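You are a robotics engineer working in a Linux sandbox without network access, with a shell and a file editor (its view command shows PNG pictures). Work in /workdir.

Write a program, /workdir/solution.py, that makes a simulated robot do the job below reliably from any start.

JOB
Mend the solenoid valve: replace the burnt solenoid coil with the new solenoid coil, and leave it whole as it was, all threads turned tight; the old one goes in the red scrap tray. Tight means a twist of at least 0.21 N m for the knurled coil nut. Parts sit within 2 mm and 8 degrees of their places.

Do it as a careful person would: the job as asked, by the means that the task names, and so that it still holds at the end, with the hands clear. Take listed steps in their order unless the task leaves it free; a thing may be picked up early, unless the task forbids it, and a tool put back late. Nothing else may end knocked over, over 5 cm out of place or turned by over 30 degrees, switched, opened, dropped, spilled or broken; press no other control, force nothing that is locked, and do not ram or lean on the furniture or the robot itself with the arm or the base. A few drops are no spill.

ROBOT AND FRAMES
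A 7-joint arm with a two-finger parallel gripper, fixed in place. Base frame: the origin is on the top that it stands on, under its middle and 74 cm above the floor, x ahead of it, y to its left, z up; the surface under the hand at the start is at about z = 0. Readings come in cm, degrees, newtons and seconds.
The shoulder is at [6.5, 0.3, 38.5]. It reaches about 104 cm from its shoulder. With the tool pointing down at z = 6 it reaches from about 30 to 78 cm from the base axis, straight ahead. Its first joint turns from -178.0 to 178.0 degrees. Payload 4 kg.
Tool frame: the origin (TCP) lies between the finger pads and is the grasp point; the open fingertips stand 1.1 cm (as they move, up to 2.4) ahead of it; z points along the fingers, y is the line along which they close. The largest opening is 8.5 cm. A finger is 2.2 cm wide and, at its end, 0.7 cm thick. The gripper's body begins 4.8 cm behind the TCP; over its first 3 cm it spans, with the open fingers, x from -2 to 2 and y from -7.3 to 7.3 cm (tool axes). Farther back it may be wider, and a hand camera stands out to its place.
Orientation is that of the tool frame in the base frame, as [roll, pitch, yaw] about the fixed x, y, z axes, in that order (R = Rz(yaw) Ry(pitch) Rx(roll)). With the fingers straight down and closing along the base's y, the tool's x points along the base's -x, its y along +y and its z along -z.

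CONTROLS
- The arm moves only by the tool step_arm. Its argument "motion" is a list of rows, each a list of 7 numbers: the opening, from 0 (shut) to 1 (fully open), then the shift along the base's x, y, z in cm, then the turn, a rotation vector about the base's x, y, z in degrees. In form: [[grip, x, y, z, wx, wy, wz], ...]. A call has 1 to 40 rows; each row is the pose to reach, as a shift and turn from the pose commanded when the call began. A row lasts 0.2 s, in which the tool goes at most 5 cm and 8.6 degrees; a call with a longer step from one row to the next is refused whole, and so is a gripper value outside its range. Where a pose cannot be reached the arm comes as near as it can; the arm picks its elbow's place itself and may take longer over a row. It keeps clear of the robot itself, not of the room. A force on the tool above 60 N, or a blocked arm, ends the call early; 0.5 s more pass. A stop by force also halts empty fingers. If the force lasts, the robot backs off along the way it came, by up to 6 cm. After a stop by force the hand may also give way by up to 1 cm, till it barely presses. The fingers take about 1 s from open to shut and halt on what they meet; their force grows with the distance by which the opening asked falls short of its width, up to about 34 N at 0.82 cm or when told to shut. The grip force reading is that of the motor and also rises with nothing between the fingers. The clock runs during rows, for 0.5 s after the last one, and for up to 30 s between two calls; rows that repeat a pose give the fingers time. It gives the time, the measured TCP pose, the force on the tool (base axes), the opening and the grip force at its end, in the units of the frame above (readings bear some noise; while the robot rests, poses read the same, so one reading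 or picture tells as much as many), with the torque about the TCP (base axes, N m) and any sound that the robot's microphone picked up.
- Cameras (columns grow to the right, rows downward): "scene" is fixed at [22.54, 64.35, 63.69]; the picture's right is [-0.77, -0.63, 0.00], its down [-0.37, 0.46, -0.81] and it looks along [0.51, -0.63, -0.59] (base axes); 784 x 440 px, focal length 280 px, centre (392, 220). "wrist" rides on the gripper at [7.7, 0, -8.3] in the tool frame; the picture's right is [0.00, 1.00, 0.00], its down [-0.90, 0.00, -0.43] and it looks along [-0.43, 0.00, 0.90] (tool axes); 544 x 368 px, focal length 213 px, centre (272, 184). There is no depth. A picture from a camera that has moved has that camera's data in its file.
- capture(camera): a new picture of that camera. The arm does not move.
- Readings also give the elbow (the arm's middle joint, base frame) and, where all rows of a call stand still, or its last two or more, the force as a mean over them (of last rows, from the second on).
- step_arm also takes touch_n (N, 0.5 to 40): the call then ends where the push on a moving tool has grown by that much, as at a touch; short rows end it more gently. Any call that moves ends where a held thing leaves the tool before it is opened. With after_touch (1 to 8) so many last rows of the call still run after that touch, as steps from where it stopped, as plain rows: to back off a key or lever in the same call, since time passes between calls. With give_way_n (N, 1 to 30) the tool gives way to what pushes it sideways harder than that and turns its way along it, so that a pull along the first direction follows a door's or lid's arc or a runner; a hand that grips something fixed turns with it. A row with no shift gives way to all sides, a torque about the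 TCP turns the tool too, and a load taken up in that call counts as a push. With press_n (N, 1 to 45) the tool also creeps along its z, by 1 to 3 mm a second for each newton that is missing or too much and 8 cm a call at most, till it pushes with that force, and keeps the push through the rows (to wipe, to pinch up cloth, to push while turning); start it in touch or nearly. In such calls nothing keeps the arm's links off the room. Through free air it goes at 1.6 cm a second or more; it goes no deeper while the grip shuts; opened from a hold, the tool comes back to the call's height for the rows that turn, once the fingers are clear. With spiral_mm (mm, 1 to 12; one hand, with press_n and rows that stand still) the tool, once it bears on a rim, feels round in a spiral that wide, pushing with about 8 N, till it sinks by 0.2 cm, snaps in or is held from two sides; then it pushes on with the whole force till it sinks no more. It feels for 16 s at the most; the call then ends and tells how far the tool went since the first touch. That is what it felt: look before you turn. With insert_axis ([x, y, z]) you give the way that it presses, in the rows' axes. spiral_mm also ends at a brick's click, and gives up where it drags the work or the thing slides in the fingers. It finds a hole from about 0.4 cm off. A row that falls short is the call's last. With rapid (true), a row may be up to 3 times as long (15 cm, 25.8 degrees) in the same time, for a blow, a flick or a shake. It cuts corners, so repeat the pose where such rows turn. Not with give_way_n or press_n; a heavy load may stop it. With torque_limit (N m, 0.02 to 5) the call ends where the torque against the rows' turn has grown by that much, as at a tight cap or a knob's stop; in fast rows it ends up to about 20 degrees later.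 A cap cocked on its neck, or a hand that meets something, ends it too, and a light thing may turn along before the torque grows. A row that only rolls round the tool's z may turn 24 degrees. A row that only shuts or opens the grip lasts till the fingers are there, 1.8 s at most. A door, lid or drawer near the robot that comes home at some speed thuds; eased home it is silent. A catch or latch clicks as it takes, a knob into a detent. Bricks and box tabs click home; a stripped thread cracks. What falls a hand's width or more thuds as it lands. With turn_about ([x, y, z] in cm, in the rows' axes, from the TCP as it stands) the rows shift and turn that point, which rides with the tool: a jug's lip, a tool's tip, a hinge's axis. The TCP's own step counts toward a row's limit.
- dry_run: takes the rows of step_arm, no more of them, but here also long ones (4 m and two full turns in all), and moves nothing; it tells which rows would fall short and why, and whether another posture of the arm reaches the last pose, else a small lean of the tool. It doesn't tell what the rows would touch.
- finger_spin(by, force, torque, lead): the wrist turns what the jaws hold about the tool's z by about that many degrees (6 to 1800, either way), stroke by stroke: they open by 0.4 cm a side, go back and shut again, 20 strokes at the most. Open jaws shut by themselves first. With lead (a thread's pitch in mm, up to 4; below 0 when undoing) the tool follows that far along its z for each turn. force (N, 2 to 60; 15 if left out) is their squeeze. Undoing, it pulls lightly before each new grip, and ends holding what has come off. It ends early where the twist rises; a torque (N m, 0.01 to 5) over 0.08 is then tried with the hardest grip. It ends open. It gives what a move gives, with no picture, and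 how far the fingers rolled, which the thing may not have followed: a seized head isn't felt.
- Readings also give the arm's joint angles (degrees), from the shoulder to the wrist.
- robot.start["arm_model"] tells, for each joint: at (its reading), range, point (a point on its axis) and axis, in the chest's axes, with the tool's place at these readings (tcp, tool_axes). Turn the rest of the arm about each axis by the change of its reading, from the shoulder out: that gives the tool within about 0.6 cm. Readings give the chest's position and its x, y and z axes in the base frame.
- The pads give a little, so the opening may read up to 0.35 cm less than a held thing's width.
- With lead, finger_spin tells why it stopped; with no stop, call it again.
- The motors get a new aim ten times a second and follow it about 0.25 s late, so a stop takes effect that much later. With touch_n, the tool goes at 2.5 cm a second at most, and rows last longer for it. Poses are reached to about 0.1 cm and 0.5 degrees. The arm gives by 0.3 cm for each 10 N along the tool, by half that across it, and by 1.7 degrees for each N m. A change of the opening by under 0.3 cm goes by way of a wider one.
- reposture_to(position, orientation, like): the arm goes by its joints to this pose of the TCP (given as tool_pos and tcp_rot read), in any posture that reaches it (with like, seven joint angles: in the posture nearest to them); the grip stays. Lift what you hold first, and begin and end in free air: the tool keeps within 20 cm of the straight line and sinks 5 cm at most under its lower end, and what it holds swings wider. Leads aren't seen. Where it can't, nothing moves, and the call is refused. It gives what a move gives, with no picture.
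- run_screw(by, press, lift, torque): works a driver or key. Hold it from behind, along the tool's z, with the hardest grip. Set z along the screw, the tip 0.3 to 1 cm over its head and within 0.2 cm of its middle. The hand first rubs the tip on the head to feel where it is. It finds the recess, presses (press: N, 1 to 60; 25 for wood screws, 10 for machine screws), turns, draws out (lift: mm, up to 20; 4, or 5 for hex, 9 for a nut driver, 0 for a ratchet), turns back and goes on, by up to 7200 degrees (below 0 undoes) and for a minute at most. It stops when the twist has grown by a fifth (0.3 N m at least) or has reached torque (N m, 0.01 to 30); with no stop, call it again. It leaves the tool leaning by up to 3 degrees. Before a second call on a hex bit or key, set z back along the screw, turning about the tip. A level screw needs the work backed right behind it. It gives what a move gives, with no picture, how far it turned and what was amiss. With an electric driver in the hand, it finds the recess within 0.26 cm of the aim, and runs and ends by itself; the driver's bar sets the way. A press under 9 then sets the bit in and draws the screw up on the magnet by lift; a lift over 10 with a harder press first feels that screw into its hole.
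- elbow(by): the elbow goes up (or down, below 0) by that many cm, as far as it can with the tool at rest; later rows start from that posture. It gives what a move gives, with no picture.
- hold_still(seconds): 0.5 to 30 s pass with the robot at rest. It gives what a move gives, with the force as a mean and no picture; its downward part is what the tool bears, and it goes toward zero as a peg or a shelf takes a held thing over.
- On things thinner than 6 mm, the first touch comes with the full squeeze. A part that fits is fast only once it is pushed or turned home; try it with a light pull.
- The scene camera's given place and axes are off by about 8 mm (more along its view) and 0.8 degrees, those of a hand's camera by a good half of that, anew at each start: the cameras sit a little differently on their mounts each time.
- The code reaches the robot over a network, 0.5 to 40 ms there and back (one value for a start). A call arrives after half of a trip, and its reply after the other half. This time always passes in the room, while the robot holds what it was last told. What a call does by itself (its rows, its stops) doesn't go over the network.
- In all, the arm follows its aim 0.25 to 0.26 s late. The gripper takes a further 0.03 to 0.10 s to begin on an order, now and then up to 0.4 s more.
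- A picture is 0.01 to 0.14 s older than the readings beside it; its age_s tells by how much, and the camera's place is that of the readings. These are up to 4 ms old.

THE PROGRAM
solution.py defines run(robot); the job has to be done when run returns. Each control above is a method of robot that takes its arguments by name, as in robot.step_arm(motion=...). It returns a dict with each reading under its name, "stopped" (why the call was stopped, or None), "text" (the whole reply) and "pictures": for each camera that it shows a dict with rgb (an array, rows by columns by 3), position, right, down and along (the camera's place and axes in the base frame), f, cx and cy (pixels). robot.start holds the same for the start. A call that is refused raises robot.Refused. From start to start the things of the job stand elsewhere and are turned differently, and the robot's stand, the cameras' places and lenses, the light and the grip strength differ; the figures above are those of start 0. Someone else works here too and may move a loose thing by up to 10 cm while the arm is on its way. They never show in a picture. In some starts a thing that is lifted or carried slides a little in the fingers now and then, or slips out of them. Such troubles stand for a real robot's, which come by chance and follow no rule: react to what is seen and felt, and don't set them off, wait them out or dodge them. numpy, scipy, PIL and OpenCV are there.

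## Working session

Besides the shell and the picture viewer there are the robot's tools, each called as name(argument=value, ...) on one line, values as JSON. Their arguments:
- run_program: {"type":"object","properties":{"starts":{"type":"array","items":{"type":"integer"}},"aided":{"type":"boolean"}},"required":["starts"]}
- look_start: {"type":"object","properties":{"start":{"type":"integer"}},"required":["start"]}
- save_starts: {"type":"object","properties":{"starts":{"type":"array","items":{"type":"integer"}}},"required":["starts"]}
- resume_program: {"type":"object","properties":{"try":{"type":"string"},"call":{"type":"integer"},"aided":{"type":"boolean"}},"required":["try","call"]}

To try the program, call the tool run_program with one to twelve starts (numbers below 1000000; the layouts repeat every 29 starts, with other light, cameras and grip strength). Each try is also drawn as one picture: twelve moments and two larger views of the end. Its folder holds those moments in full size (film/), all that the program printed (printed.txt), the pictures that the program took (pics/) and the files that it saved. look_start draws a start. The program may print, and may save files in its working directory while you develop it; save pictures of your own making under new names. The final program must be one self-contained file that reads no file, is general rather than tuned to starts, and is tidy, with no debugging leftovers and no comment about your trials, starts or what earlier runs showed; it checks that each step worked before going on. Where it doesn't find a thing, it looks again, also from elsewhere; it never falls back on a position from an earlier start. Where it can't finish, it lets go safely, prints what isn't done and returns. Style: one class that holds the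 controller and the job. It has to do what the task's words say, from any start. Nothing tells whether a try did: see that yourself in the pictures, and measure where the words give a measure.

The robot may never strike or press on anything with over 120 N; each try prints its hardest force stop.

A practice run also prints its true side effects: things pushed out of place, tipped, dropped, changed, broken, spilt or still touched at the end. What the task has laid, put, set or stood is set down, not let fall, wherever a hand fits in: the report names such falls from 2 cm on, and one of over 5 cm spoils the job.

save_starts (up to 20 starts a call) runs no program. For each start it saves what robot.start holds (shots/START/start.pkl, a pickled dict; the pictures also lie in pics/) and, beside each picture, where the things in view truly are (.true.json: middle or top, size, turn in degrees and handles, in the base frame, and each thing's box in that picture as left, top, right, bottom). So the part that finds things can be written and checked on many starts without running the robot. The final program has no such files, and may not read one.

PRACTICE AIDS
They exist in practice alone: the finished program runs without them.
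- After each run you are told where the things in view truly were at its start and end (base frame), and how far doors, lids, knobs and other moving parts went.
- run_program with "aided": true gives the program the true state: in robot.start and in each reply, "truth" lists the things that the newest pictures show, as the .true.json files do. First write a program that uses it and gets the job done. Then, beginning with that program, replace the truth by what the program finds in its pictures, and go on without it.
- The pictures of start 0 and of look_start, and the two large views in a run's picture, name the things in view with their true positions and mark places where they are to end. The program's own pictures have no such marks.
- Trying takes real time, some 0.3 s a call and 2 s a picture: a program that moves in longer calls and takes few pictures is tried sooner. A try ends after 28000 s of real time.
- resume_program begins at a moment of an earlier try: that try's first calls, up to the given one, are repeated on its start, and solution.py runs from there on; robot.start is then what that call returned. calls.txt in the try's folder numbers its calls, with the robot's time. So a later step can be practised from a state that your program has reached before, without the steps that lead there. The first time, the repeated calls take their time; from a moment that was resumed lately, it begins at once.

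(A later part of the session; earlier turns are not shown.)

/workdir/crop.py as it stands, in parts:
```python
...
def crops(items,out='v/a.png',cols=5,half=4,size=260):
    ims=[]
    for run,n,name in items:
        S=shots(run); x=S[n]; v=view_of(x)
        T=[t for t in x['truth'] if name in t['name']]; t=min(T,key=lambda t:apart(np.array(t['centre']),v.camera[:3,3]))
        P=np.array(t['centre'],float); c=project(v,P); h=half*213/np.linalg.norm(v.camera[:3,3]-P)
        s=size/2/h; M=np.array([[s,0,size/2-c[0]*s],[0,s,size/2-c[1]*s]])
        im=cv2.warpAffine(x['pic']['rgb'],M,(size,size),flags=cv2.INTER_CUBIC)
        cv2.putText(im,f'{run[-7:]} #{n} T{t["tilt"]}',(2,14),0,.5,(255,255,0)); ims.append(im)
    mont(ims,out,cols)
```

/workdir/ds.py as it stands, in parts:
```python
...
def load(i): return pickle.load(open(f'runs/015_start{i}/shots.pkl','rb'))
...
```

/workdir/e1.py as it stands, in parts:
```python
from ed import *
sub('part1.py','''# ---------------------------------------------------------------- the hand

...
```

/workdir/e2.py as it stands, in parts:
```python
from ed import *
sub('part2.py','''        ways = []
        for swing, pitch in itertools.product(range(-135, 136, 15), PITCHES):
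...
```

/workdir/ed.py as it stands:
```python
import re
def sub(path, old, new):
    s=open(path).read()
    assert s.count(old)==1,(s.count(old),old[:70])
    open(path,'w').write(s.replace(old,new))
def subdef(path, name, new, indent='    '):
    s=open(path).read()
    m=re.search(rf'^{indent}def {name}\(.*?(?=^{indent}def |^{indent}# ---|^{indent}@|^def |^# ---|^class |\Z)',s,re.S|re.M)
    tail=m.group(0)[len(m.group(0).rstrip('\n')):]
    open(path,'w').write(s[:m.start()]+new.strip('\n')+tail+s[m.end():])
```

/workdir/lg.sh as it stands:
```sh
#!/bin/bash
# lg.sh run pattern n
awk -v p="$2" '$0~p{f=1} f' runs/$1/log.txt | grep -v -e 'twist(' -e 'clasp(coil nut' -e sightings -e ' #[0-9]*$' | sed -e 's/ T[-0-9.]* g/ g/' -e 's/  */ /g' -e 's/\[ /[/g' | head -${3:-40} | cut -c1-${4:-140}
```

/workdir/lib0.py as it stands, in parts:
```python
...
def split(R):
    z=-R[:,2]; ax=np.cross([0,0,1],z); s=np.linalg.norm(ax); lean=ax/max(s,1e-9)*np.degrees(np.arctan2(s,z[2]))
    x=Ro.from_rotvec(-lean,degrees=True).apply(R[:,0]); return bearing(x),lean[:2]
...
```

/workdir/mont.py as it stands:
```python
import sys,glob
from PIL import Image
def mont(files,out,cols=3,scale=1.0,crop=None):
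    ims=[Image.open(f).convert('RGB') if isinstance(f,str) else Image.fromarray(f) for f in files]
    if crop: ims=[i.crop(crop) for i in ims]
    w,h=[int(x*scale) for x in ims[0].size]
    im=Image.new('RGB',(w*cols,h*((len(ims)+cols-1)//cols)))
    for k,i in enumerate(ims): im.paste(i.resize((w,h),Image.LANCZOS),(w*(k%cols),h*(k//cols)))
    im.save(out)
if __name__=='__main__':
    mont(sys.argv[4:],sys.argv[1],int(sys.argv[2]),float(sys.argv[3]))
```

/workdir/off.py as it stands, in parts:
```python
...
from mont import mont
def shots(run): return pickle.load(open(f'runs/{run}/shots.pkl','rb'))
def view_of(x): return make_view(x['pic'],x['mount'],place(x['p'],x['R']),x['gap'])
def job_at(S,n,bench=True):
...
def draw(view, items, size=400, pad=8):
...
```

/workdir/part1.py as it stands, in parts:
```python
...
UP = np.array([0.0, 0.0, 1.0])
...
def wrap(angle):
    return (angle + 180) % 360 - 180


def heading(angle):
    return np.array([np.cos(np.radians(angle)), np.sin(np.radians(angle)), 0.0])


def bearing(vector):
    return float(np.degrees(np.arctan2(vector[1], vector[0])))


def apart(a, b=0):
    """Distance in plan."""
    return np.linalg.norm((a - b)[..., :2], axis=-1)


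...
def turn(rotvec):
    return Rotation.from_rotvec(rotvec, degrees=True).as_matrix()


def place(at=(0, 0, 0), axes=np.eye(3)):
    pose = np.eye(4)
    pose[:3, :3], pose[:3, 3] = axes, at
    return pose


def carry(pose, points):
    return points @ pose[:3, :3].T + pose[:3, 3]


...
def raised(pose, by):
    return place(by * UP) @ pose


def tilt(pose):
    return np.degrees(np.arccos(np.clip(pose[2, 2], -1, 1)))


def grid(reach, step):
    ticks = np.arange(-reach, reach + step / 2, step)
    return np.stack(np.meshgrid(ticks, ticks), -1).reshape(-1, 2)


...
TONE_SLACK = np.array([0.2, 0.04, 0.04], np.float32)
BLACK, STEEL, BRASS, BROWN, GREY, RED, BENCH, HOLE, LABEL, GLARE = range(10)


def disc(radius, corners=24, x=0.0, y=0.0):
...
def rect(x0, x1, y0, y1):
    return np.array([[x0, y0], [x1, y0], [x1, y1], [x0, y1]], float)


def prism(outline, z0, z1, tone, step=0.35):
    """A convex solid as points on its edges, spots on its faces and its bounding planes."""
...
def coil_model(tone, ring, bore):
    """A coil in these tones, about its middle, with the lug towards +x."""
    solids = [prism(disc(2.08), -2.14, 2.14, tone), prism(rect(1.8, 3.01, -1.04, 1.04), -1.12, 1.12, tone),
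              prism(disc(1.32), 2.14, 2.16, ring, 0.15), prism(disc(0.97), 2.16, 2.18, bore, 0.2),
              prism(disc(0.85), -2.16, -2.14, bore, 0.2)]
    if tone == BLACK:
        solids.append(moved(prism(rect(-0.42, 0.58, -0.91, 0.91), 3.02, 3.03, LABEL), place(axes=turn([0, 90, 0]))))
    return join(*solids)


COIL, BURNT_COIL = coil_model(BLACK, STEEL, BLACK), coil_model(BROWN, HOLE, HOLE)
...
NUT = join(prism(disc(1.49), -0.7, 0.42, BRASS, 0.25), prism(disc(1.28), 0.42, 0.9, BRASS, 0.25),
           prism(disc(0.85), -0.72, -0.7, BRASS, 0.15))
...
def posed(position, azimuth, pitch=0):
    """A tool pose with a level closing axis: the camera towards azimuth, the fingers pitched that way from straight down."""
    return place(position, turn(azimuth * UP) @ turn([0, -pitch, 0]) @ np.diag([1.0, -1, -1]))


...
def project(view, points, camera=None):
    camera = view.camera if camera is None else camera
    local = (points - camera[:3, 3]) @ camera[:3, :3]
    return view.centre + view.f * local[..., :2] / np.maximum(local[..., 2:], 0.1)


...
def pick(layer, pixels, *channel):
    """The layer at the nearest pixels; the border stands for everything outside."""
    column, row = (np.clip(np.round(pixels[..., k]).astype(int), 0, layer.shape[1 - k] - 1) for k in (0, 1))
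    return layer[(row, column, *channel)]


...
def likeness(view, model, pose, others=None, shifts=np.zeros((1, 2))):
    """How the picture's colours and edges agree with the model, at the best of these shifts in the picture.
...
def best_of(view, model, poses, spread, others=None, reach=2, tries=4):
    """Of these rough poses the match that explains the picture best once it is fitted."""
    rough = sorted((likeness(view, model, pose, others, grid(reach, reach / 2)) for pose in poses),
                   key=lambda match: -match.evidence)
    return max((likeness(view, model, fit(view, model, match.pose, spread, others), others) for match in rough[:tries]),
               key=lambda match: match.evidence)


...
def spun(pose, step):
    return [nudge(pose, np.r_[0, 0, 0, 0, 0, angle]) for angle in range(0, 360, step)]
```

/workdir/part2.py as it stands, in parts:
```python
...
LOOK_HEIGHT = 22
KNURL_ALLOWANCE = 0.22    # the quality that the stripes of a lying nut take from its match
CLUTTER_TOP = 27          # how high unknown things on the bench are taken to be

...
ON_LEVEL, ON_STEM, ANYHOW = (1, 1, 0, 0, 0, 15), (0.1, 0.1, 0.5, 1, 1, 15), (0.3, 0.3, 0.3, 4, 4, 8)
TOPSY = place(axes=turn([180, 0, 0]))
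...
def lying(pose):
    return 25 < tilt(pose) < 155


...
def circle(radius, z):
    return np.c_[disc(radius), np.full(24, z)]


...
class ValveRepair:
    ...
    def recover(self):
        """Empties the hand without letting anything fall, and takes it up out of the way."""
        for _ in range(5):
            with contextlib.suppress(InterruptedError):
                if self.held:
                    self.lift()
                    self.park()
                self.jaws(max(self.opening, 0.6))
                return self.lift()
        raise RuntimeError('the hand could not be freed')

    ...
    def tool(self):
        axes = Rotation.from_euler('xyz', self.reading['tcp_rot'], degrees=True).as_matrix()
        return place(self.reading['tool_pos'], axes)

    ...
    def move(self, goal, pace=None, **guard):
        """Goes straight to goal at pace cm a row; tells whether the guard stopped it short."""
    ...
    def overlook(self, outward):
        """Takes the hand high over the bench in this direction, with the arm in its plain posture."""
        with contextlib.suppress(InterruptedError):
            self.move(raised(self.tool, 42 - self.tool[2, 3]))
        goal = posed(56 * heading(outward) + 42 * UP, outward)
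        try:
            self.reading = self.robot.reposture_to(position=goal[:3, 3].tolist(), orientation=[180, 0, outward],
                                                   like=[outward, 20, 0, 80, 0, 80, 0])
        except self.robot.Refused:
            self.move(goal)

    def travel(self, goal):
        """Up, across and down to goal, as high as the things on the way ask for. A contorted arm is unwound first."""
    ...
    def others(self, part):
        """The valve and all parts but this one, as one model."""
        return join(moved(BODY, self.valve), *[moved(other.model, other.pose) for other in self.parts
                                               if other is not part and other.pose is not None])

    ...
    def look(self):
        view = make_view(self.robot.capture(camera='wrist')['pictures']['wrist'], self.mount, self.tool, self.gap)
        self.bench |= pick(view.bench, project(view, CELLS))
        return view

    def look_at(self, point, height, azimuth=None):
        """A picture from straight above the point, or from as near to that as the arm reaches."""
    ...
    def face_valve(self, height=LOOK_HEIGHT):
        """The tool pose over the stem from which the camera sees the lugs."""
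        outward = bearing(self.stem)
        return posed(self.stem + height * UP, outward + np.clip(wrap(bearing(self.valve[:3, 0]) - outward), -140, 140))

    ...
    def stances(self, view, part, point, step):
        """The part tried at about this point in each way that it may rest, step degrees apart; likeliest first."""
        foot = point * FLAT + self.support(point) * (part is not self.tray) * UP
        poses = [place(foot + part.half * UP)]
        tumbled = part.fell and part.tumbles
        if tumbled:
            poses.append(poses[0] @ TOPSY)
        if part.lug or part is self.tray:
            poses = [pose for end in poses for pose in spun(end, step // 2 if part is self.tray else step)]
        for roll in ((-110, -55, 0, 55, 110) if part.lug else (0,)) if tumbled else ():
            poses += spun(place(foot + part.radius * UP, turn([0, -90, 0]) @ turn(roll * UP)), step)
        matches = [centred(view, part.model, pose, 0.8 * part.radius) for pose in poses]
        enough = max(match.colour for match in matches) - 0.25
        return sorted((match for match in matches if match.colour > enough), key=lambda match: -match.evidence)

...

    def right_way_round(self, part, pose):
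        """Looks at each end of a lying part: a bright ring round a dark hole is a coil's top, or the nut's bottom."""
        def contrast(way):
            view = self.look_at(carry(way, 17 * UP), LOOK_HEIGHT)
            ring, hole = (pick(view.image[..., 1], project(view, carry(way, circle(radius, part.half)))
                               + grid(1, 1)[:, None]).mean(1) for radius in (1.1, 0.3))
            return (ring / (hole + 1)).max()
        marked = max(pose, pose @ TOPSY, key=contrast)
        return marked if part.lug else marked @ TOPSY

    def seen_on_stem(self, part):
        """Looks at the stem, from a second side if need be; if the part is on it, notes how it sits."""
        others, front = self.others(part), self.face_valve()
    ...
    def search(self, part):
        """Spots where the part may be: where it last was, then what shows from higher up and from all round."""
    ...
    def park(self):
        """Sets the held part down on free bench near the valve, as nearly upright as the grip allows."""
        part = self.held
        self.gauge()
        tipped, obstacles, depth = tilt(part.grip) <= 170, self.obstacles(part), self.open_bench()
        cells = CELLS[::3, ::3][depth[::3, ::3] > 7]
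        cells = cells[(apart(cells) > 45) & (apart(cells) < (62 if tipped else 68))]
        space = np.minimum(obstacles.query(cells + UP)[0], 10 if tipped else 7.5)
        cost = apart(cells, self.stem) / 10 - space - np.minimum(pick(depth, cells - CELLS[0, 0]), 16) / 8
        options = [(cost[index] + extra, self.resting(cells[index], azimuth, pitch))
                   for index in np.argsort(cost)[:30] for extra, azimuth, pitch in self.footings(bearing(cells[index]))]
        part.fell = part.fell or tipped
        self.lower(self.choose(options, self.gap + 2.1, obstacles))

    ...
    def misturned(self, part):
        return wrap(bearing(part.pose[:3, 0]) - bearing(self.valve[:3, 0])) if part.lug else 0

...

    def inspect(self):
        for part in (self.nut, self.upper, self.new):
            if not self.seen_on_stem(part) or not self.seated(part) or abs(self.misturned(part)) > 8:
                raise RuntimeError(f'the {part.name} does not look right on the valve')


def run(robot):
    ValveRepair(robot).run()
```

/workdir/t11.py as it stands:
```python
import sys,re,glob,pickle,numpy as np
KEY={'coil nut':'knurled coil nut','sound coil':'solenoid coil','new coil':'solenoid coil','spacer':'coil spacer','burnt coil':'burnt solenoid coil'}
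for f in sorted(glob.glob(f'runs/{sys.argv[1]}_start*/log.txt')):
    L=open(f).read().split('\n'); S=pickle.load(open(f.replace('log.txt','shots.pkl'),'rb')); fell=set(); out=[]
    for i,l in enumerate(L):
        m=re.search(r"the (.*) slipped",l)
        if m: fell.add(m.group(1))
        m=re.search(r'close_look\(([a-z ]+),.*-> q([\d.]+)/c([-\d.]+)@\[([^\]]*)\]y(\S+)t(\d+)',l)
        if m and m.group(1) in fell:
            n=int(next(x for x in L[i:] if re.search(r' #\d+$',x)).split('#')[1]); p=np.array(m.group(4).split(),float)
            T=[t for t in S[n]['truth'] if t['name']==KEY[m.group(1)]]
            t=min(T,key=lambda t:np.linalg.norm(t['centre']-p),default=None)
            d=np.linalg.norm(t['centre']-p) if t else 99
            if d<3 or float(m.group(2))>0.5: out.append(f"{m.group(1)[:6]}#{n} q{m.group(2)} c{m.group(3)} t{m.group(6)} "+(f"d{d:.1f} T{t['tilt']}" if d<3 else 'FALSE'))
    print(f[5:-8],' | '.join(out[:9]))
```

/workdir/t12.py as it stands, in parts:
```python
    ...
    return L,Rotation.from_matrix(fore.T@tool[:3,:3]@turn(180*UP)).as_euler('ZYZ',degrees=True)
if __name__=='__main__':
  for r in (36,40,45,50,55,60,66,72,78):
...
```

```bash
cd /workdir && ./lg.sh 023_start21 'screw_on' 400 150 | grep -v -e look_at -e 'choose' -e 'move() -> False' -e close_look -e right_way | head -30;  python3 t11.py 023 | grep start21 | cut -c1-600
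```

```text
 583.1 screw_on() -> !!RuntimeError('the coil nut could not be gripped straight') 
 583.1 fetch(coil nut) -> !!RuntimeError('the coil nut could not be gripped straight') 
 583.1 find(coil nut) -> [45.81 42.91 0.85]y0t180
 585.1 take(coil nut) -> [45.83 42.92 5.94]y1t180
 599.7 park() -> 
 599.7 gauge() -> True [45.95 42.6 6.1 ]y5t178 grip [0.59 -0.04 1.53]y-81t31 gap 2.99
 599.7 lower([51.55 32.48 2.13]y109t120) -> [51.4 32.25 8.11]y109t120 F[-0.1, -0.2, -0.3] g4.65 0.0 q[-23, 94, -65, 79, 17, 46, 97]
 607.7 move() -> True [51.47 32.41 2.12]y109t120 F[0.3, 1.0, 0.3] g2.99 34.4 q[-22, 100, -64, 74, 19, 46, 101]
 614.3 find(coil nut) -> [51.48 34.17 1.5 ]y-70t90
 624.0 take(coil nut) -> [51.55 33.93 5.78]y151t90
 640.7 park() -> 
 640.7 gauge() -> True [51.4 34.37 5.7 ]y112t33 grip [-0.69 -0.01 1.86]y178t176 gap 3.01
 640.7 lower([48.69 45.99 2.65]y0t180) -> [48.75 46.29 9.41]y1t180 F[0.1, -0.3, -0.1] g4.68 0.1 q[46, 62, -4, 62, 4, 56, -49]
 644.4 move() -> True [48.66 46.14 3.31]y1t180 F[-1.2, 0.9, 0.5] g3.01 34.7 q[46, 68, -4, 62, 4, 50, -49]
 650.7 find(coil nut) -> [45.9 45.96 0.85]y0t180
 653.8 take(coil nut) -> [45.9 45.89 5.78]y0t180
 669.0 park() -> 
 669.0 gauge() -> True [46.02 45.91 5.76]y-1t174 grip [0.48 -0.12 1.97]y-89t35 gap 2.9
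 669.0 lower([48.75 32.31 2.34]y110t128) -> [48.79 32.31 8.56]y110t128 F[0.3, 0.2, 1.0] g4.61 0.0 q[-24, 93, -72, 87, 39, 45, 76]
 677.5 move() -> True [48.78 32.34 2.34]y110t128 F[-0.2, 0.1, 1.3] g2.9 34.9 q[-23, 100, -70, 83, 42, 44, 80]
 684.0 find(coil nut) -> [48.17 33.89 1.5 ]y112t90
 693.5 take(coil nut) -> [48.51 33.4 5.92]y120t90
 711.5 park() -> 
 711.5 gauge() -> True [48.65 33.2 6.01]y115t80 grip [-0.14 -0.05 1.32]y179t130 gap 2.86
 711.5 lower([48.37 33.15 2.35]y110t130) -> [48.43 33.05 8.64]y110t130 F[-0.3, 0.3, 0.3] g4.6 0.1 q[-23, 96, -78, 88, 50, 48, 68]
 718.0 move() -> True [48.34 33.23 2.68]y110t129 F[-0.4, -0.5, 0.5] g2.86 34.9 q[-23, 103, -76, 85, 53, 46, 71]
 724.4 find(coil nut) -> [48.03 34. 0.85]y0t180
 728.5 take(coil nut) -> [47.97 33.93 5.85]y6t180
 744.4 park() -> 
 744.4 gauge() -> True [48.05 33.85 5.9 ]y11t123 grip [0.48 0.07 1.86]y-6t27 gap 3.0
023_start21 coil n#14 q0.97 c0.84 t180 d0.1 T180 | new co#25 q1.14 c0.98 t0 d0.5 T0 | new co#31 q1.04 c0.93 t180 d0.5 T180 | new co#36 q1.08 c0.95 t90 d0.5 T90 | new co#41 q1.10 c0.97 t0 d0.6 T0 | coil n#57 q0.98 c0.89 t180 d0.1 T180 | coil n#60 q0.79 c0.87 t90 d0.2 T90 | coil n#65 q0.97 c0.83 t180 d0.1 T180 | coil n#68 q0.75 c0.76 t90 d0.1 T90
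```

```bash
cd /workdir && cat > t13.py <<'E'
from off import *
import re,glob,sys
rows=[]
for f in sorted(glob.glob(f'runs/{sys.argv[1]}_start*/log.txt')):
    L=open(f).read().split('\n'); S=None
    for i,l in enumerate(L):
        m=re.search(r'right_way_round\(([a-z ]+),\[([^\]]*)\]',l)
        if not m: continue
        S=S or pickle.load(open(f.replace('log.txt','shots.pkl'),'rb'))
        ns=[int(x.split('#')[1]) for x in L[i:i+14] if re.search(r' #\d+$',x)][:2]
        nxt=next((re.search(r't(\d+)\s*$',x).group(1) for x in L[i:] if re.search(r' find\('+m.group(1),x) and re.search(r't(\d+)\s*$',x)),'?')
        rows.append((f[5:-8],m.group(1),ns,np.array(m.group(2).split(),float),nxt,[S[n] for n in ns]))
pickle.dump(rows,open('v/rw.pkl','wb'))
ims=[]
for k,(run,name,ns,P,nxt,X) in enumerate(rows):
    print(k,run,name,ns,nxt)
    if len(sys.argv)>2 and not re.search(sys.argv[2],run+name): continue
    for x in X:
        v=view_of(x); c=project(v,P); size=150; h=(3.2 if 'nut' not in name else 2.2)*213/np.linalg.norm(v.camera[:3,3]-P); s=size/2/h
        im=cv2.warpAffine(x['pic']['rgb'],np.array([[s,0,size/2-c[0]*s],[0,s,size/2-c[1]*s]]),(size,size),flags=cv2.INTER_CUBIC)
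        cv2.putText(im,f'{k}>{nxt}',(2,14),0,.5,(255,255,0)); ims.append(im)
mont(ims[:48],'v/a.png',8)
E
OMP_NUM_THREADS=1 python3 t13.py 023 'start16|nut' | tr '\n' ';'
```

```text
0 023_start0 sound coil [17, 18] 90;1 023_start0 new coil [33, 34] 180;2 023_start0 new coil [43, 44] 90;3 023_start0 new coil [48, 49] 0;4 023_start0 sound coil [63, 64] 90;5 023_start0 sound coil [68, 69] 0;6 023_start1 sound coil [19, 20] 90;7 023_start1 sound coil [45, 46] 90;8 023_start1 sound coil [51, 52] 0;9 023_start1 coil nut [64, 65] 0;10 023_start10 coil nut [49, 50] 0;11 023_start12 coil nut [15, 16] 90;12 023_start12 new coil [36, 37] 0;13 023_start12 coil nut [56, 57] 90;14 023_start12 coil nut [61, 62] 0;15 023_start16 sound coil [17, 18] 90;16 023_start16 new coil [33, 34] 90;17 023_start16 new coil [38, 39] 180;18 023_start16 new coil [46, 47] 0;19 023_start16 sound coil [63, 64] 90;20 023_start16 sound coil [68, 69] 180;21 023_start16 sound coil [76, 77] 90;22 023_start16 sound coil [83, 84] 180;23 023_start16 sound coil [91, 92] 93;24 023_start16 sound coil [94, 95] 92;25 023_start16 sound coil [97, 98] 92;26 023_start16 sound coil [101, 102] 90;27 023_start16 sound coil [105, 106] 90;28 023_start16 sound coil [109, 110] 90;29 023_start16 sound coil [113, 114] 90;30 023_start16 sound coil [119, 120] 90;31 023_start16 sound coil [123, 124] ?;32 023_start2 new coil [32, 33] 90;33 023_start2 new coil [37, 38] 0;34 023_start2 coil nut [65, 66] 180;35 023_start21 new coil [37, 38] 0;36 023_start21 coil nut [61, 62] 180;37 023_start21 coil nut [69, 70] 180;38 023_start21 coil nut [83, 84] ?;39 023_start24 coil nut [89, 90] 180;40 023_start24 coil nut [101, 102] 180;41 023_start24 coil nut [109, 110] 180;42 023_start24 coil nut [117, 118] 180;43 023_start5 sound coil [17, 18] 90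;44 023_start5 new coil [38, 39] 0;45 023_start5 sound coil [61, 62] 90;46 023_start5 sound coil [67, 68] 90;47 023_start5 sound coil [75, 76] 90;48 023_start5 sound coil [79, 80] 90;49 023_start5 sound coil [83, 84] 90;50 023_start5 sound coil [87, 88] 90;51 023_start5 sound coil [91, 92] 90;52 023_start5 sound coil [95, 96] 0;
```

View /workdir/v/a.png

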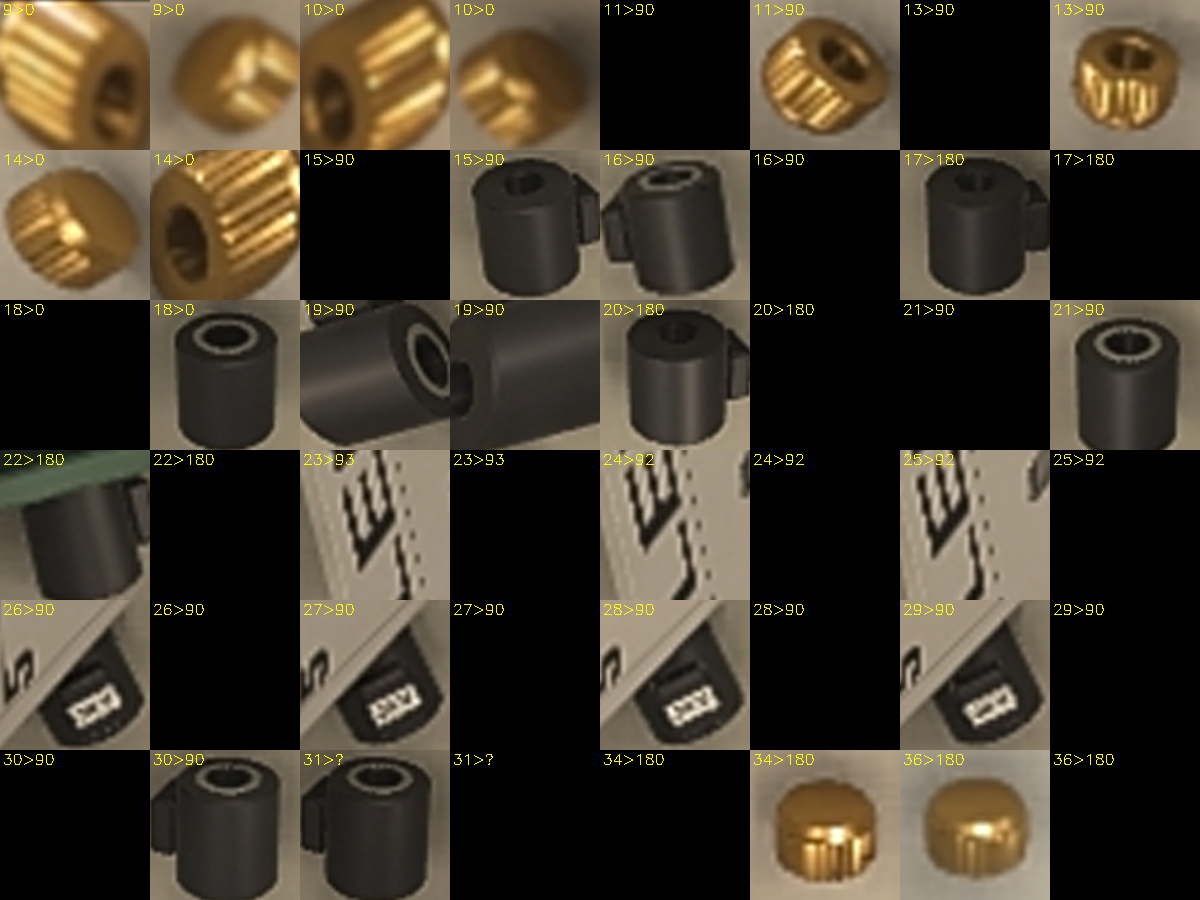

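```bash
cd /workdir && ./lg.sh 023_start5 'put_on\\(sound' 400 140 | grep -v -e look_at -e 'choose' -e 'move() -> False' -e close_look -e right_way -e put_on -e 'fetch(' -e recover | head -32;  grep -h -B3 'passed its limit' runs/023_start5/log.txt runs/023_start24/log.txt | tail -12 | cut -c1-200
```

```text
 628.6 find(sound coil) -> [46.84 46.63 2.1 ]y94t90
 640.0 take(sound coil) -> [46.87 46.7 7.19]y94t90
 651.6 clasp(sound coil) -> [43.44 46.42 3.14]y-176t150 F[-0.1, -1.1, -1.2] g4.1 39.6 q[74, 62, 16, 94, 51, 17, 67]
 655.1 park() -> !!InterruptedError('the sound coil slipped out of the fingers') 
 655.1 gauge() -> True [46.8 46.68 7.21]y92t90 grip [-2.37 -0.01 2.57]y83t120 gap 4.1
 655.1 lower([57.08 11.02 5.55]y-95t120) -> !!InterruptedError('the sound coil slipped out of the fingers') [43.47 46.4 14.87]y-176t150 F[-0
 655.1 move() -> !!InterruptedError('the sound coil slipped out of the fingers') [43.47 46.4 14.87]y-176t150 F[-0.3, 0.2, 0.4] g0.0 24.3 q[6
 661.5 find(sound coil) -> [46.21 48.05 2.1 ]y148t90
 682.6 take(sound coil) -> [46.07 48.04 7.17]y148t90
 692.4 clasp(sound coil) -> [44.54 45.52 3.26]y58t165 F[0.8, 0.0, 0.5] g4.1 38.9 q[49, 59, 1, 91, -12, 15, 21]
 695.9 park() -> !!InterruptedError('the sound coil slipped out of the fingers') 
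 695.9 gauge() -> True [46.15 48.04 7.09]y146t90 grip [2.57 0.07 1.99]y-92t74 gap 4.1
 695.9 lower([54.03 9.55 3.36]y10t165) -> !!InterruptedError('the sound coil slipped out of the fingers') [50.39 23.25 20.35]y28t166 F[1.0, 
 706.3 find(sound coil) -> [4.77 28.17 2.1 ]y-100t90
 706.3 seen_on_stem(sound coil) -> False [53.18 24.27 19.05]y116t92
 741.0 take(sound coil) -> !!InterruptedError('the sound coil is no longer where it was') [4.77 28.17 2.1 ]y-100t90
 751.7 find(sound coil) -> [4.72 27.78 2.1 ]y-100t90
 766.9 take(sound coil) -> !!InterruptedError('the sound coil is no longer where it was') [4.72 27.78 2.1 ]y-100t90
 777.8 find(sound coil) -> [4.76 28.05 2.1 ]y-100t90
 793.4 take(sound coil) -> !!InterruptedError('the sound coil is no longer where it was') [4.76 28.05 2.1 ]y-100t90
 804.1 find(sound coil) -> [4.72 27.86 2.1 ]y-100t90
 819.3 take(sound coil) -> !!InterruptedError('the sound coil is no longer where it was') [4.72 27.86 2.1 ]y-100t90
 830.0 find(sound coil) -> [4.73 27.89 2.1 ]y-100t90
 845.7 take(sound coil) -> !!InterruptedError('the sound coil is no longer where it was') [4.73 27.89 2.1 ]y-100t90
 856.4 find(sound coil) -> [4.85 27.85 2.1 ]y170t90
 864.5 take(sound coil) -> [4.78 27.97 7.13]y170t90
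 875.1 clasp(sound coil) -> [5.42 31.33 3.1 ]y80t150 F[0.5, 1.1, -0.3] g4.11 38.5 q[67, 66, -31, 100, 29, 54, -34]
 878.6 park() -> 
 878.6 gauge() -> True [4.84 27.94 7.1 ]y170t90 grip [-2.47 0.06 2.64]y-80t120 gap 4.11
 878.6 lower([57.15 11.03 5.63]y-95t120) -> [57.1 10.93 11.75]y-95t120 F[-0.5, 0.3, 1.0] g5.83 0.1 q[47, 80, 33, 53, 13, 89, -129]
 889.4 move() -> True [57.14 10.97 5.76]y-95t120 F[0.7, 0.5, -1.0] g4.11 38.8 q[46, 87, 32, 48, 12, 88, -132]
 896.0 find(sound coil) -> [57.11 9.96 2.14]y-23t0
```

```bash
cd /workdir && cat > t10.py <<'E'
from off import *
import sys
def sheet(items,size=240,cols=5):
    ims=[]
    for run,n,name in items:
        S=shots(run); x=S[n]; v=view_of(x); nx=S[min(n+1,len(S)-1)]
        key={'sound coil':'solenoid coil','new coil':'solenoid coil','coil nut':'knurled coil nut'}[name]
        P=x['poses'][name]; T=[t for t in x['truth'] if t['name']==key]; t=min(T,key=lambda t:np.linalg.norm(t['centre']-P[:3,3]))
        print(run,n,'est',P[:3,3],tilt(P),'true',t['centre'],t['tilt'])
        im=draw(v,[(NUT if 'nut' in name else COIL,P)],size,pad=30); cv2.putText(im,f'{run[-7:]} #{n}',(2,14),0,.5,(255,255,0)); ims.append(im)
    mont(ims,'v/a.png',cols)
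if __name__=='__main__':
    sheet([('023_start16',n,'sound coil') for n in (75,78,79,80)]+[('023_start5',n,'sound coil') for n in (63,64,69,70)],cols=4)
E
OMP_NUM_THREADS=1 python3 t10.py
```

```text
023_start16 75 est [60.01  7.05  2.96] 89.0791976253764 true [60.1, 7.1, 2.6] 90
023_start16 78 est [60.05  7.09  2.1 ] 90.00000000000003 true [60.1, 7.1, 2.6] 90
023_start16 79 est [59.79  8.19  7.2 ] 89.80248556022644 true [60.1, 7.2, 7.7] 90
023_start16 80 est [57.    6.84  7.2 ] 2.3218314898077557 true [57.0, 7.2, 9.1] 1
023_start5 63 est [46.84 46.63  2.1 ] 90.00000000000003 true [46.8, 47.0, 1.9] 90
023_start5 64 est [46.87 46.7   7.19] 89.800245842608 true [46.9, 47.1, 7.0] 90
023_start5 69 est [46.21 48.05  2.1 ] 89.99999999999999 true [45.8, 48.2, 1.9] 90
023_start5 70 est [46.07 48.04  7.17] 90.09999872528941 true [45.7, 48.3, 7.0] 90
```

View /workdir/v/a.png

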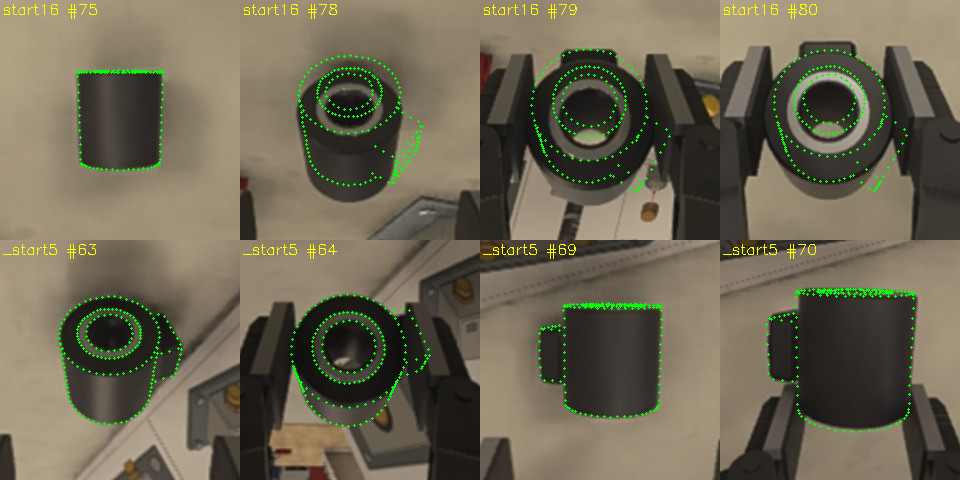

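```bash
cd /workdir && for s in 5 24 16; do grep -n 'force on' runs/023_start$s/log.txt | cut -c1-230 | tail -3; grep -n -i 'force' runs/023_start$s/calls.txt | head -3 | cut -c1-200; done; ./lg.sh 023_start24 'held thing left' 8 200;  ./lg.sh 023_start1 'spacer slipped' 200 140 | grep -v -e look_at -e 'choose' -e 'move() -> False' -e close_look -e right_way -e 'fetch(' -e recover | head -24
```

```text
494: 922.3 put_on(sound coil) -> !!InterruptedError('stopped in row 5: the force on the tool passed its limit at 66 N (the re 
495: 922.3  fetch(sound coil) -> !!InterruptedError('stopped in row 5: the force on the tool passed its limit at 66 N (the re 
508: 934.3   take(sound coil) -> !!InterruptedError('stopped in row 5: the force on the tool passed its limit at 66 N (the re [26.95 55.09  1.87]y-48t93
 204.3 take_off(coil nut) -> !!InterruptedError('stopped in row 3: the held thing left the tool; the commanded pose is no 
 204.3 find(coil nut) -> !!InterruptedError('stopped in row 3: the held thing left the tool; the commanded pose is no [39.01 -29. 3.6 ]y18t54
 204.3 close_look(coil nut,[39.01 -29. 3.6 ]) -> !!InterruptedError('stopped in row 3: the held thing left the tool; the commanded pose is no 
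 204.3 look_at([39.01 -29. 3.6 ],22) -> !!InterruptedError('stopped in row 3: the held thing left the tool; the commanded pose is no [46.7 -21.06 5.9 ]y-6t133 F[-3.2, -0.8, 2.0] g5.18 0.2 q[-89, 86, -
 204.3 overlook(-36.68) -> [46.65 -21.23 3.11]y-6t133 F[-3.4, -2.7, 1.2] g5.38 2.5 q[-90, 91, -50, 131, -5, -42, 90]
 209.1 move() -> !!InterruptedError('stopped in row 3: the held thing left the tool; the commanded pose is no [46.7 -21.06 5.9 ]y-6t133 F[-3.2, -0.8, 2.0] g5.18 0.2 q[-89, 86, -52, 133, -8, -41, 88]
 210.1 recover() -> 
 211.0 move() -> False [46.76 -21.06 7.37]y-6t133 F[0.0, -0.8, -0.1] g5.13 0.1 q[-89, 83, -53, 134, -10, -40, 87]
 272.2 take_off(spacer) -> !!InterruptedError('the spacer slipped out of the fingers') 
 272.2 find(spacer) -> [43.82 31.11 10.25]y-39t0
 272.2 seen_on_stem(spacer) -> True [43.82 31.11 10.25]y-39t0
 275.4 take(spacer) -> !!InterruptedError('the spacer slipped out of the fingers') [43.67 31.09 17.89]y-39t0
 283.0 clasp(spacer) -> [43.82 31.07 12.17]y-45t180 F[0.4, 0.0, 0.0] g4.16 37.2 q[54, 47, 24, 99, -28, 40, -60]
 284.6 move() -> !!InterruptedError('the spacer slipped out of the fingers') [43.68 31.06 19.81]y-45t180 F[0.2, 0.3, -0.7] g0.0 30.6 q[57, 3
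 290.7 take_off(spacer) -> !!InterruptedError('the fingers missed the spacer') 
 290.7 find(spacer) -> [43.82 31.11 14.91]y-35t0
 290.7 seen_on_stem(spacer) -> True [43.82 31.11 14.91]y-35t0
 293.0 take(spacer) -> !!InterruptedError('the fingers missed the spacer') [43.82 31.11 14.91]y-35t0
 299.5 clasp(spacer) -> !!InterruptedError('the fingers missed the spacer') [44.2 31.57 17.41]y-44t179 F[-0.3, -0.5, -0.7] g6.08 0.1 q[56, 4
 305.7 take_off(spacer) -> 
 305.7 find(spacer) -> [43.82 31.11 14.6 ]y-47t0
 305.7 seen_on_stem(spacer) -> True [43.82 31.11 14.6 ]y-47t0
 307.9 take(spacer) -> [43.84 31.04 17.82]y-47t0
 315.4 clasp(spacer) -> [43.84 31.06 16.53]y-44t180 F[-0.3, -0.5, 0.5] g4.23 36.9 q[55, 42, 26, 97, -24, 46, -63]
 318.5 park() -> 
 318.5 gauge() -> True [43.79 31.05 18.04]y-45t12 grip [-0.09 0.03 1.71]y1t168 gap 4.23
 318.5 lower([54.08 10.04 2.58]y10t180) -> [54.06 10.12 8.57]y11t180 F[-0.5, 0.8, 1.1] g5.84 0.1 q[17, 50, 9, 98, -13, 34, 10]
 326.0 move() -> True [54. 10.16 2.68]y11t180 F[-0.1, 0.6, -0.2] g4.17 36.1 q[16, 56, 7, 97, -14, 27, 11]
 332.7 scrap() -> 
 332.7 find(scrap tray) -> [60.68 52.25 -0. ]y-44t0
 337.6 find(burnt coil) -> [43.82 31.11 7.65]y-45t0
 337.6 seen_on_stem(burnt coil) -> True [43.82 31.11 7.65]y-45t0
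```

```bash
cd /workdir && cat > t14.py <<'E'
from off import *
import re
for s in (0,1,2,5,9,10,12,24):
    run=f'023_start{s}'; S=shots(run); L=open(f'runs/{run}/log.txt').read().split('\n')
    i=next(k for k,l in enumerate(L) if 'inspect' in l); n=int(next(x for x in L[i:] if re.search(r' #\d+$',x)).split('#')[1])
    job,v=job_at(S,n,False); out=[]
    for p in (job.upper,job.new):
        o=job.others(p); m=best_of(v,COIL,spun(raised(job.valve,p.seat),15),ON_STEM,o)
        out.append(f'q{m.quality:.2f} c{m.colour:.2f} z{m.pose[2,3]-p.seat:.2f} y{wrap(bearing(m.pose[:3,0])-bearing(job.valve[:3,0])):.1f}')
    print(s,out,f'whole {likeness(v,job.others(job.burnt),np.eye(4)).quality:.2f}')
rows=pickle.load(open('v/rw.pkl','rb'))
for k,(run,name,ns,P,nxt,X) in enumerate(rows):
    L=open(f'runs/{run}/log.txt').read()
E
OMP_NUM_THREADS=1 python3 t14.py; cat > t15.py <<'E'
from off import *
# ring/hole ratio of lying parts' ends, using the pose noted after the find
rows=pickle.load(open('v/rw.pkl','rb')); res={'coil':[], 'nut':[]}
for k,(run,name,ns,P,nxt,X) in enumerate(rows):
    S=shots(run); 
    if ns[-1]+1>=len(S): continue
    pose=S[ns[-1]+1]['poses'][name]; half=0.85 if 'nut' in name else 2.14
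    if not lying(pose) or np.linalg.norm(pose[:3,3]-P)>0.3: continue
    for x in X:
        v=view_of(x); way=max(pose,pose@TOPSY,key=lambda w:w[:3,2]@(v.camera[:3,3]-w[:3,3]))
        px=[project(v,carry(way,circle(r,half)))+grid(1,1)[:,None] for r in (1.1,0.3)]
        if pick(v.free,px[0]).min()<1: continue
        ring,hole=(pick(v.image[...,1],p).mean(1) for p in px)
        res['nut' if 'nut' in name else 'coil'].append((round(float((ring/(hole+1)).max()),1),k))
for n in res: print(n,sorted(res[n]))
E
OMP_NUM_THREADS=1 python3 t15.py
```

```text
0 ['q0.50 c0.38 z0.05 y-0.2', 'q0.29 c0.17 z-0.05 y0.8'] whole 0.83
1 ['q0.45 c0.39 z0.06 y1.0', 'q0.26 c0.17 z-0.34 y1.3'] whole 0.83
2 ['q0.52 c0.43 z0.05 y-1.9', 'q0.28 c0.19 z0.02 y1.3'] whole 0.86
5 ['q0.48 c0.40 z0.05 y-0.3', 'q0.30 c0.18 z-0.11 y0.2'] whole 0.86
9 ['q0.49 c0.38 z0.06 y0.5', 'q0.24 c0.15 z-0.18 y-1.2'] whole 0.81
10 ['q0.46 c0.38 z-0.02 y-2.4', 'q0.27 c0.16 z-0.27 y-0.2'] whole 0.81
12 ['q0.52 c0.43 z0.05 y-0.3', 'q0.29 c0.17 z-0.10 y-2.9'] whole 0.86
24 ['q0.50 c0.38 z0.08 y-0.2', 'q0.30 c0.16 z-0.07 y0.4'] whole 0.89
coil [(0.9, 49), (1.0, 22), (1.0, 23), (1.0, 26), (1.0, 27), (1.0, 28), (1.0, 29), (1.0, 47), (1.0, 48), (1.0, 51), (1.1, 21), (1.1, 24), (1.1, 32), (1.1, 50), (1.1, 52), (1.2, 3), (1.2, 20), (1.2, 25), (1.2, 33), (1.2, 48), (1.3, 5), (1.3, 17), (1.3, 47), (1.3, 49), (1.3, 50), (1.3, 51), (1.4, 0), (1.4, 1), (1.4, 1), (1.4, 6), (1.4, 15), (1.4, 19), (1.5, 4), (1.5, 43), (1.6, 45), (1.9, 16), (1.9, 46), (2.4, 35), (2.5, 2), (2.5, 3), (2.6, 8), (2.6, 12), (2.7, 52), (2.8, 31), (2.9, 4), (2.9, 7), (2.9, 33), (2.9, 43), (3.0, 5), (3.0, 19), (3.0, 30), (3.1, 44), (3.2, 45), (3.6, 18)]
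nut [(1.2, 14), (1.2, 36), (1.3, 9), (1.3, 10), (1.3, 34), (1.3, 38), (1.3, 39), (1.3, 40), (1.3, 41), (1.4, 37), (1.4, 42), (1.7, 9), (1.8, 13), (1.9, 10), (2.0, 14), (2.1, 11)]
```

```bash
cd /workdir && cat > e3.py <<'E'
from ed import *
subdef('part2.py','right_way_round','''
    def right_way_round(self, part, pose):
        """Looks at each end of a lying part: a bright ring round a dark hole is a coil's top, or the nut's bottom."""
        def contrast(way):
            view = self.look_at(carry(way, 17 * UP), LOOK_HEIGHT, bearing(way[:3, 2]))
            ring, hole = (project(view, carry(way, circle(radius, part.half))) + grid(2, 1)[:, None] for radius in (1.1, 0.3))
            if not pick(view.free, ring).all():
                return EVEN_CONTRAST
            return (pick(view.image, ring, 1).mean(1) / (pick(view.image, hole, 1).mean(1) + 1)).max()
        marked = max(pose, pose @ TOPSY, key=contrast)
        return marked if part.lug else marked @ TOPSY
''')
sub('part2.py',"CLUTTER_TOP = 27 ","EVEN_CONTRAST = 1.65      # between that of a part's plain end and that of its ringed end\nCLUTTER_TOP = 27 ")
sub('part2.py','''        for roll in ((-110, -55, 0, 55, 110) if part.lug else (0,)) if tumbled else ():
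            poses += spun(place(foot + part.radius * UP, turn([0, -90, 0]) @ turn(roll * UP)), step)
''','''        for roll in ((-110, -55, 0, 55, 110, 180) if part.lug else (0,)) if tumbled else ():
            height = LUG_REACH if roll == 180 else part.radius
            poses += spun(place(foot + height * UP, turn([0, -90, 0]) @ turn(roll * UP)), step)
''')
sub('part1.py',"prism(rect(1.8, 3.01, -1.04, 1.04)","prism(rect(1.8, LUG_REACH, -1.04, 1.04)")
sub('part1.py',"BLACK, STEEL, BRASS, BROWN, GREY, RED, BENCH, HOLE, LABEL, GLARE = range(10)\n","BLACK, STEEL, BRASS, BROWN, GREY, RED, BENCH, HOLE, LABEL, GLARE = range(10)\nLUG_REACH = 3.01\n")
sub('part2.py',"cost = apart(cells, self.stem) / 10 - space","cost = apart(cells, part.pose[:3, 3]) / (6 if tipped else 10) - space")
sub('part2.py','''        with contextlib.suppress(InterruptedError):
            self.move(raised(self.tool, 42 - self.tool[2, 3]))
        goal = posed(56 * heading(outward) + 42 * UP, outward)
''','''        goal = posed(56 * heading(outward) + 42 * UP, outward)
        with contextlib.suppress(InterruptedError):
            self.move(raised(self.tool, 42 - self.tool[2, 3]))
        if self.tool[2, 3] < CLUTTER_TOP + 7:
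            self.move(goal)
''')
subdef('part2.py','inspect','''
    def inspect(self):
        """A last look at the whole valve and at the way that each coil faces."""
        self.travel(self.face_valve())
        view = self.look()
        for part in (self.upper, self.new):
            part.pose = best_of(view, part.model, spun(raised(self.valve, part.seat), 15), ON_STEM, self.others(part)).pose
            if abs(self.misturned(part)) > 8:
                raise RuntimeError(f'the {part.name} has turned on the stem')
        if likeness(view, self.others(self.burnt), np.eye(4)).quality < 0.6:
            raise RuntimeError('the valve does not look whole')
''')
E
python3 e3.py && cat part1.py part2.py dev.py > solution.py && python3 -c "import ast;ast.parse(open('/workdir/solution.py').read())"
```

```text
(no output)
```

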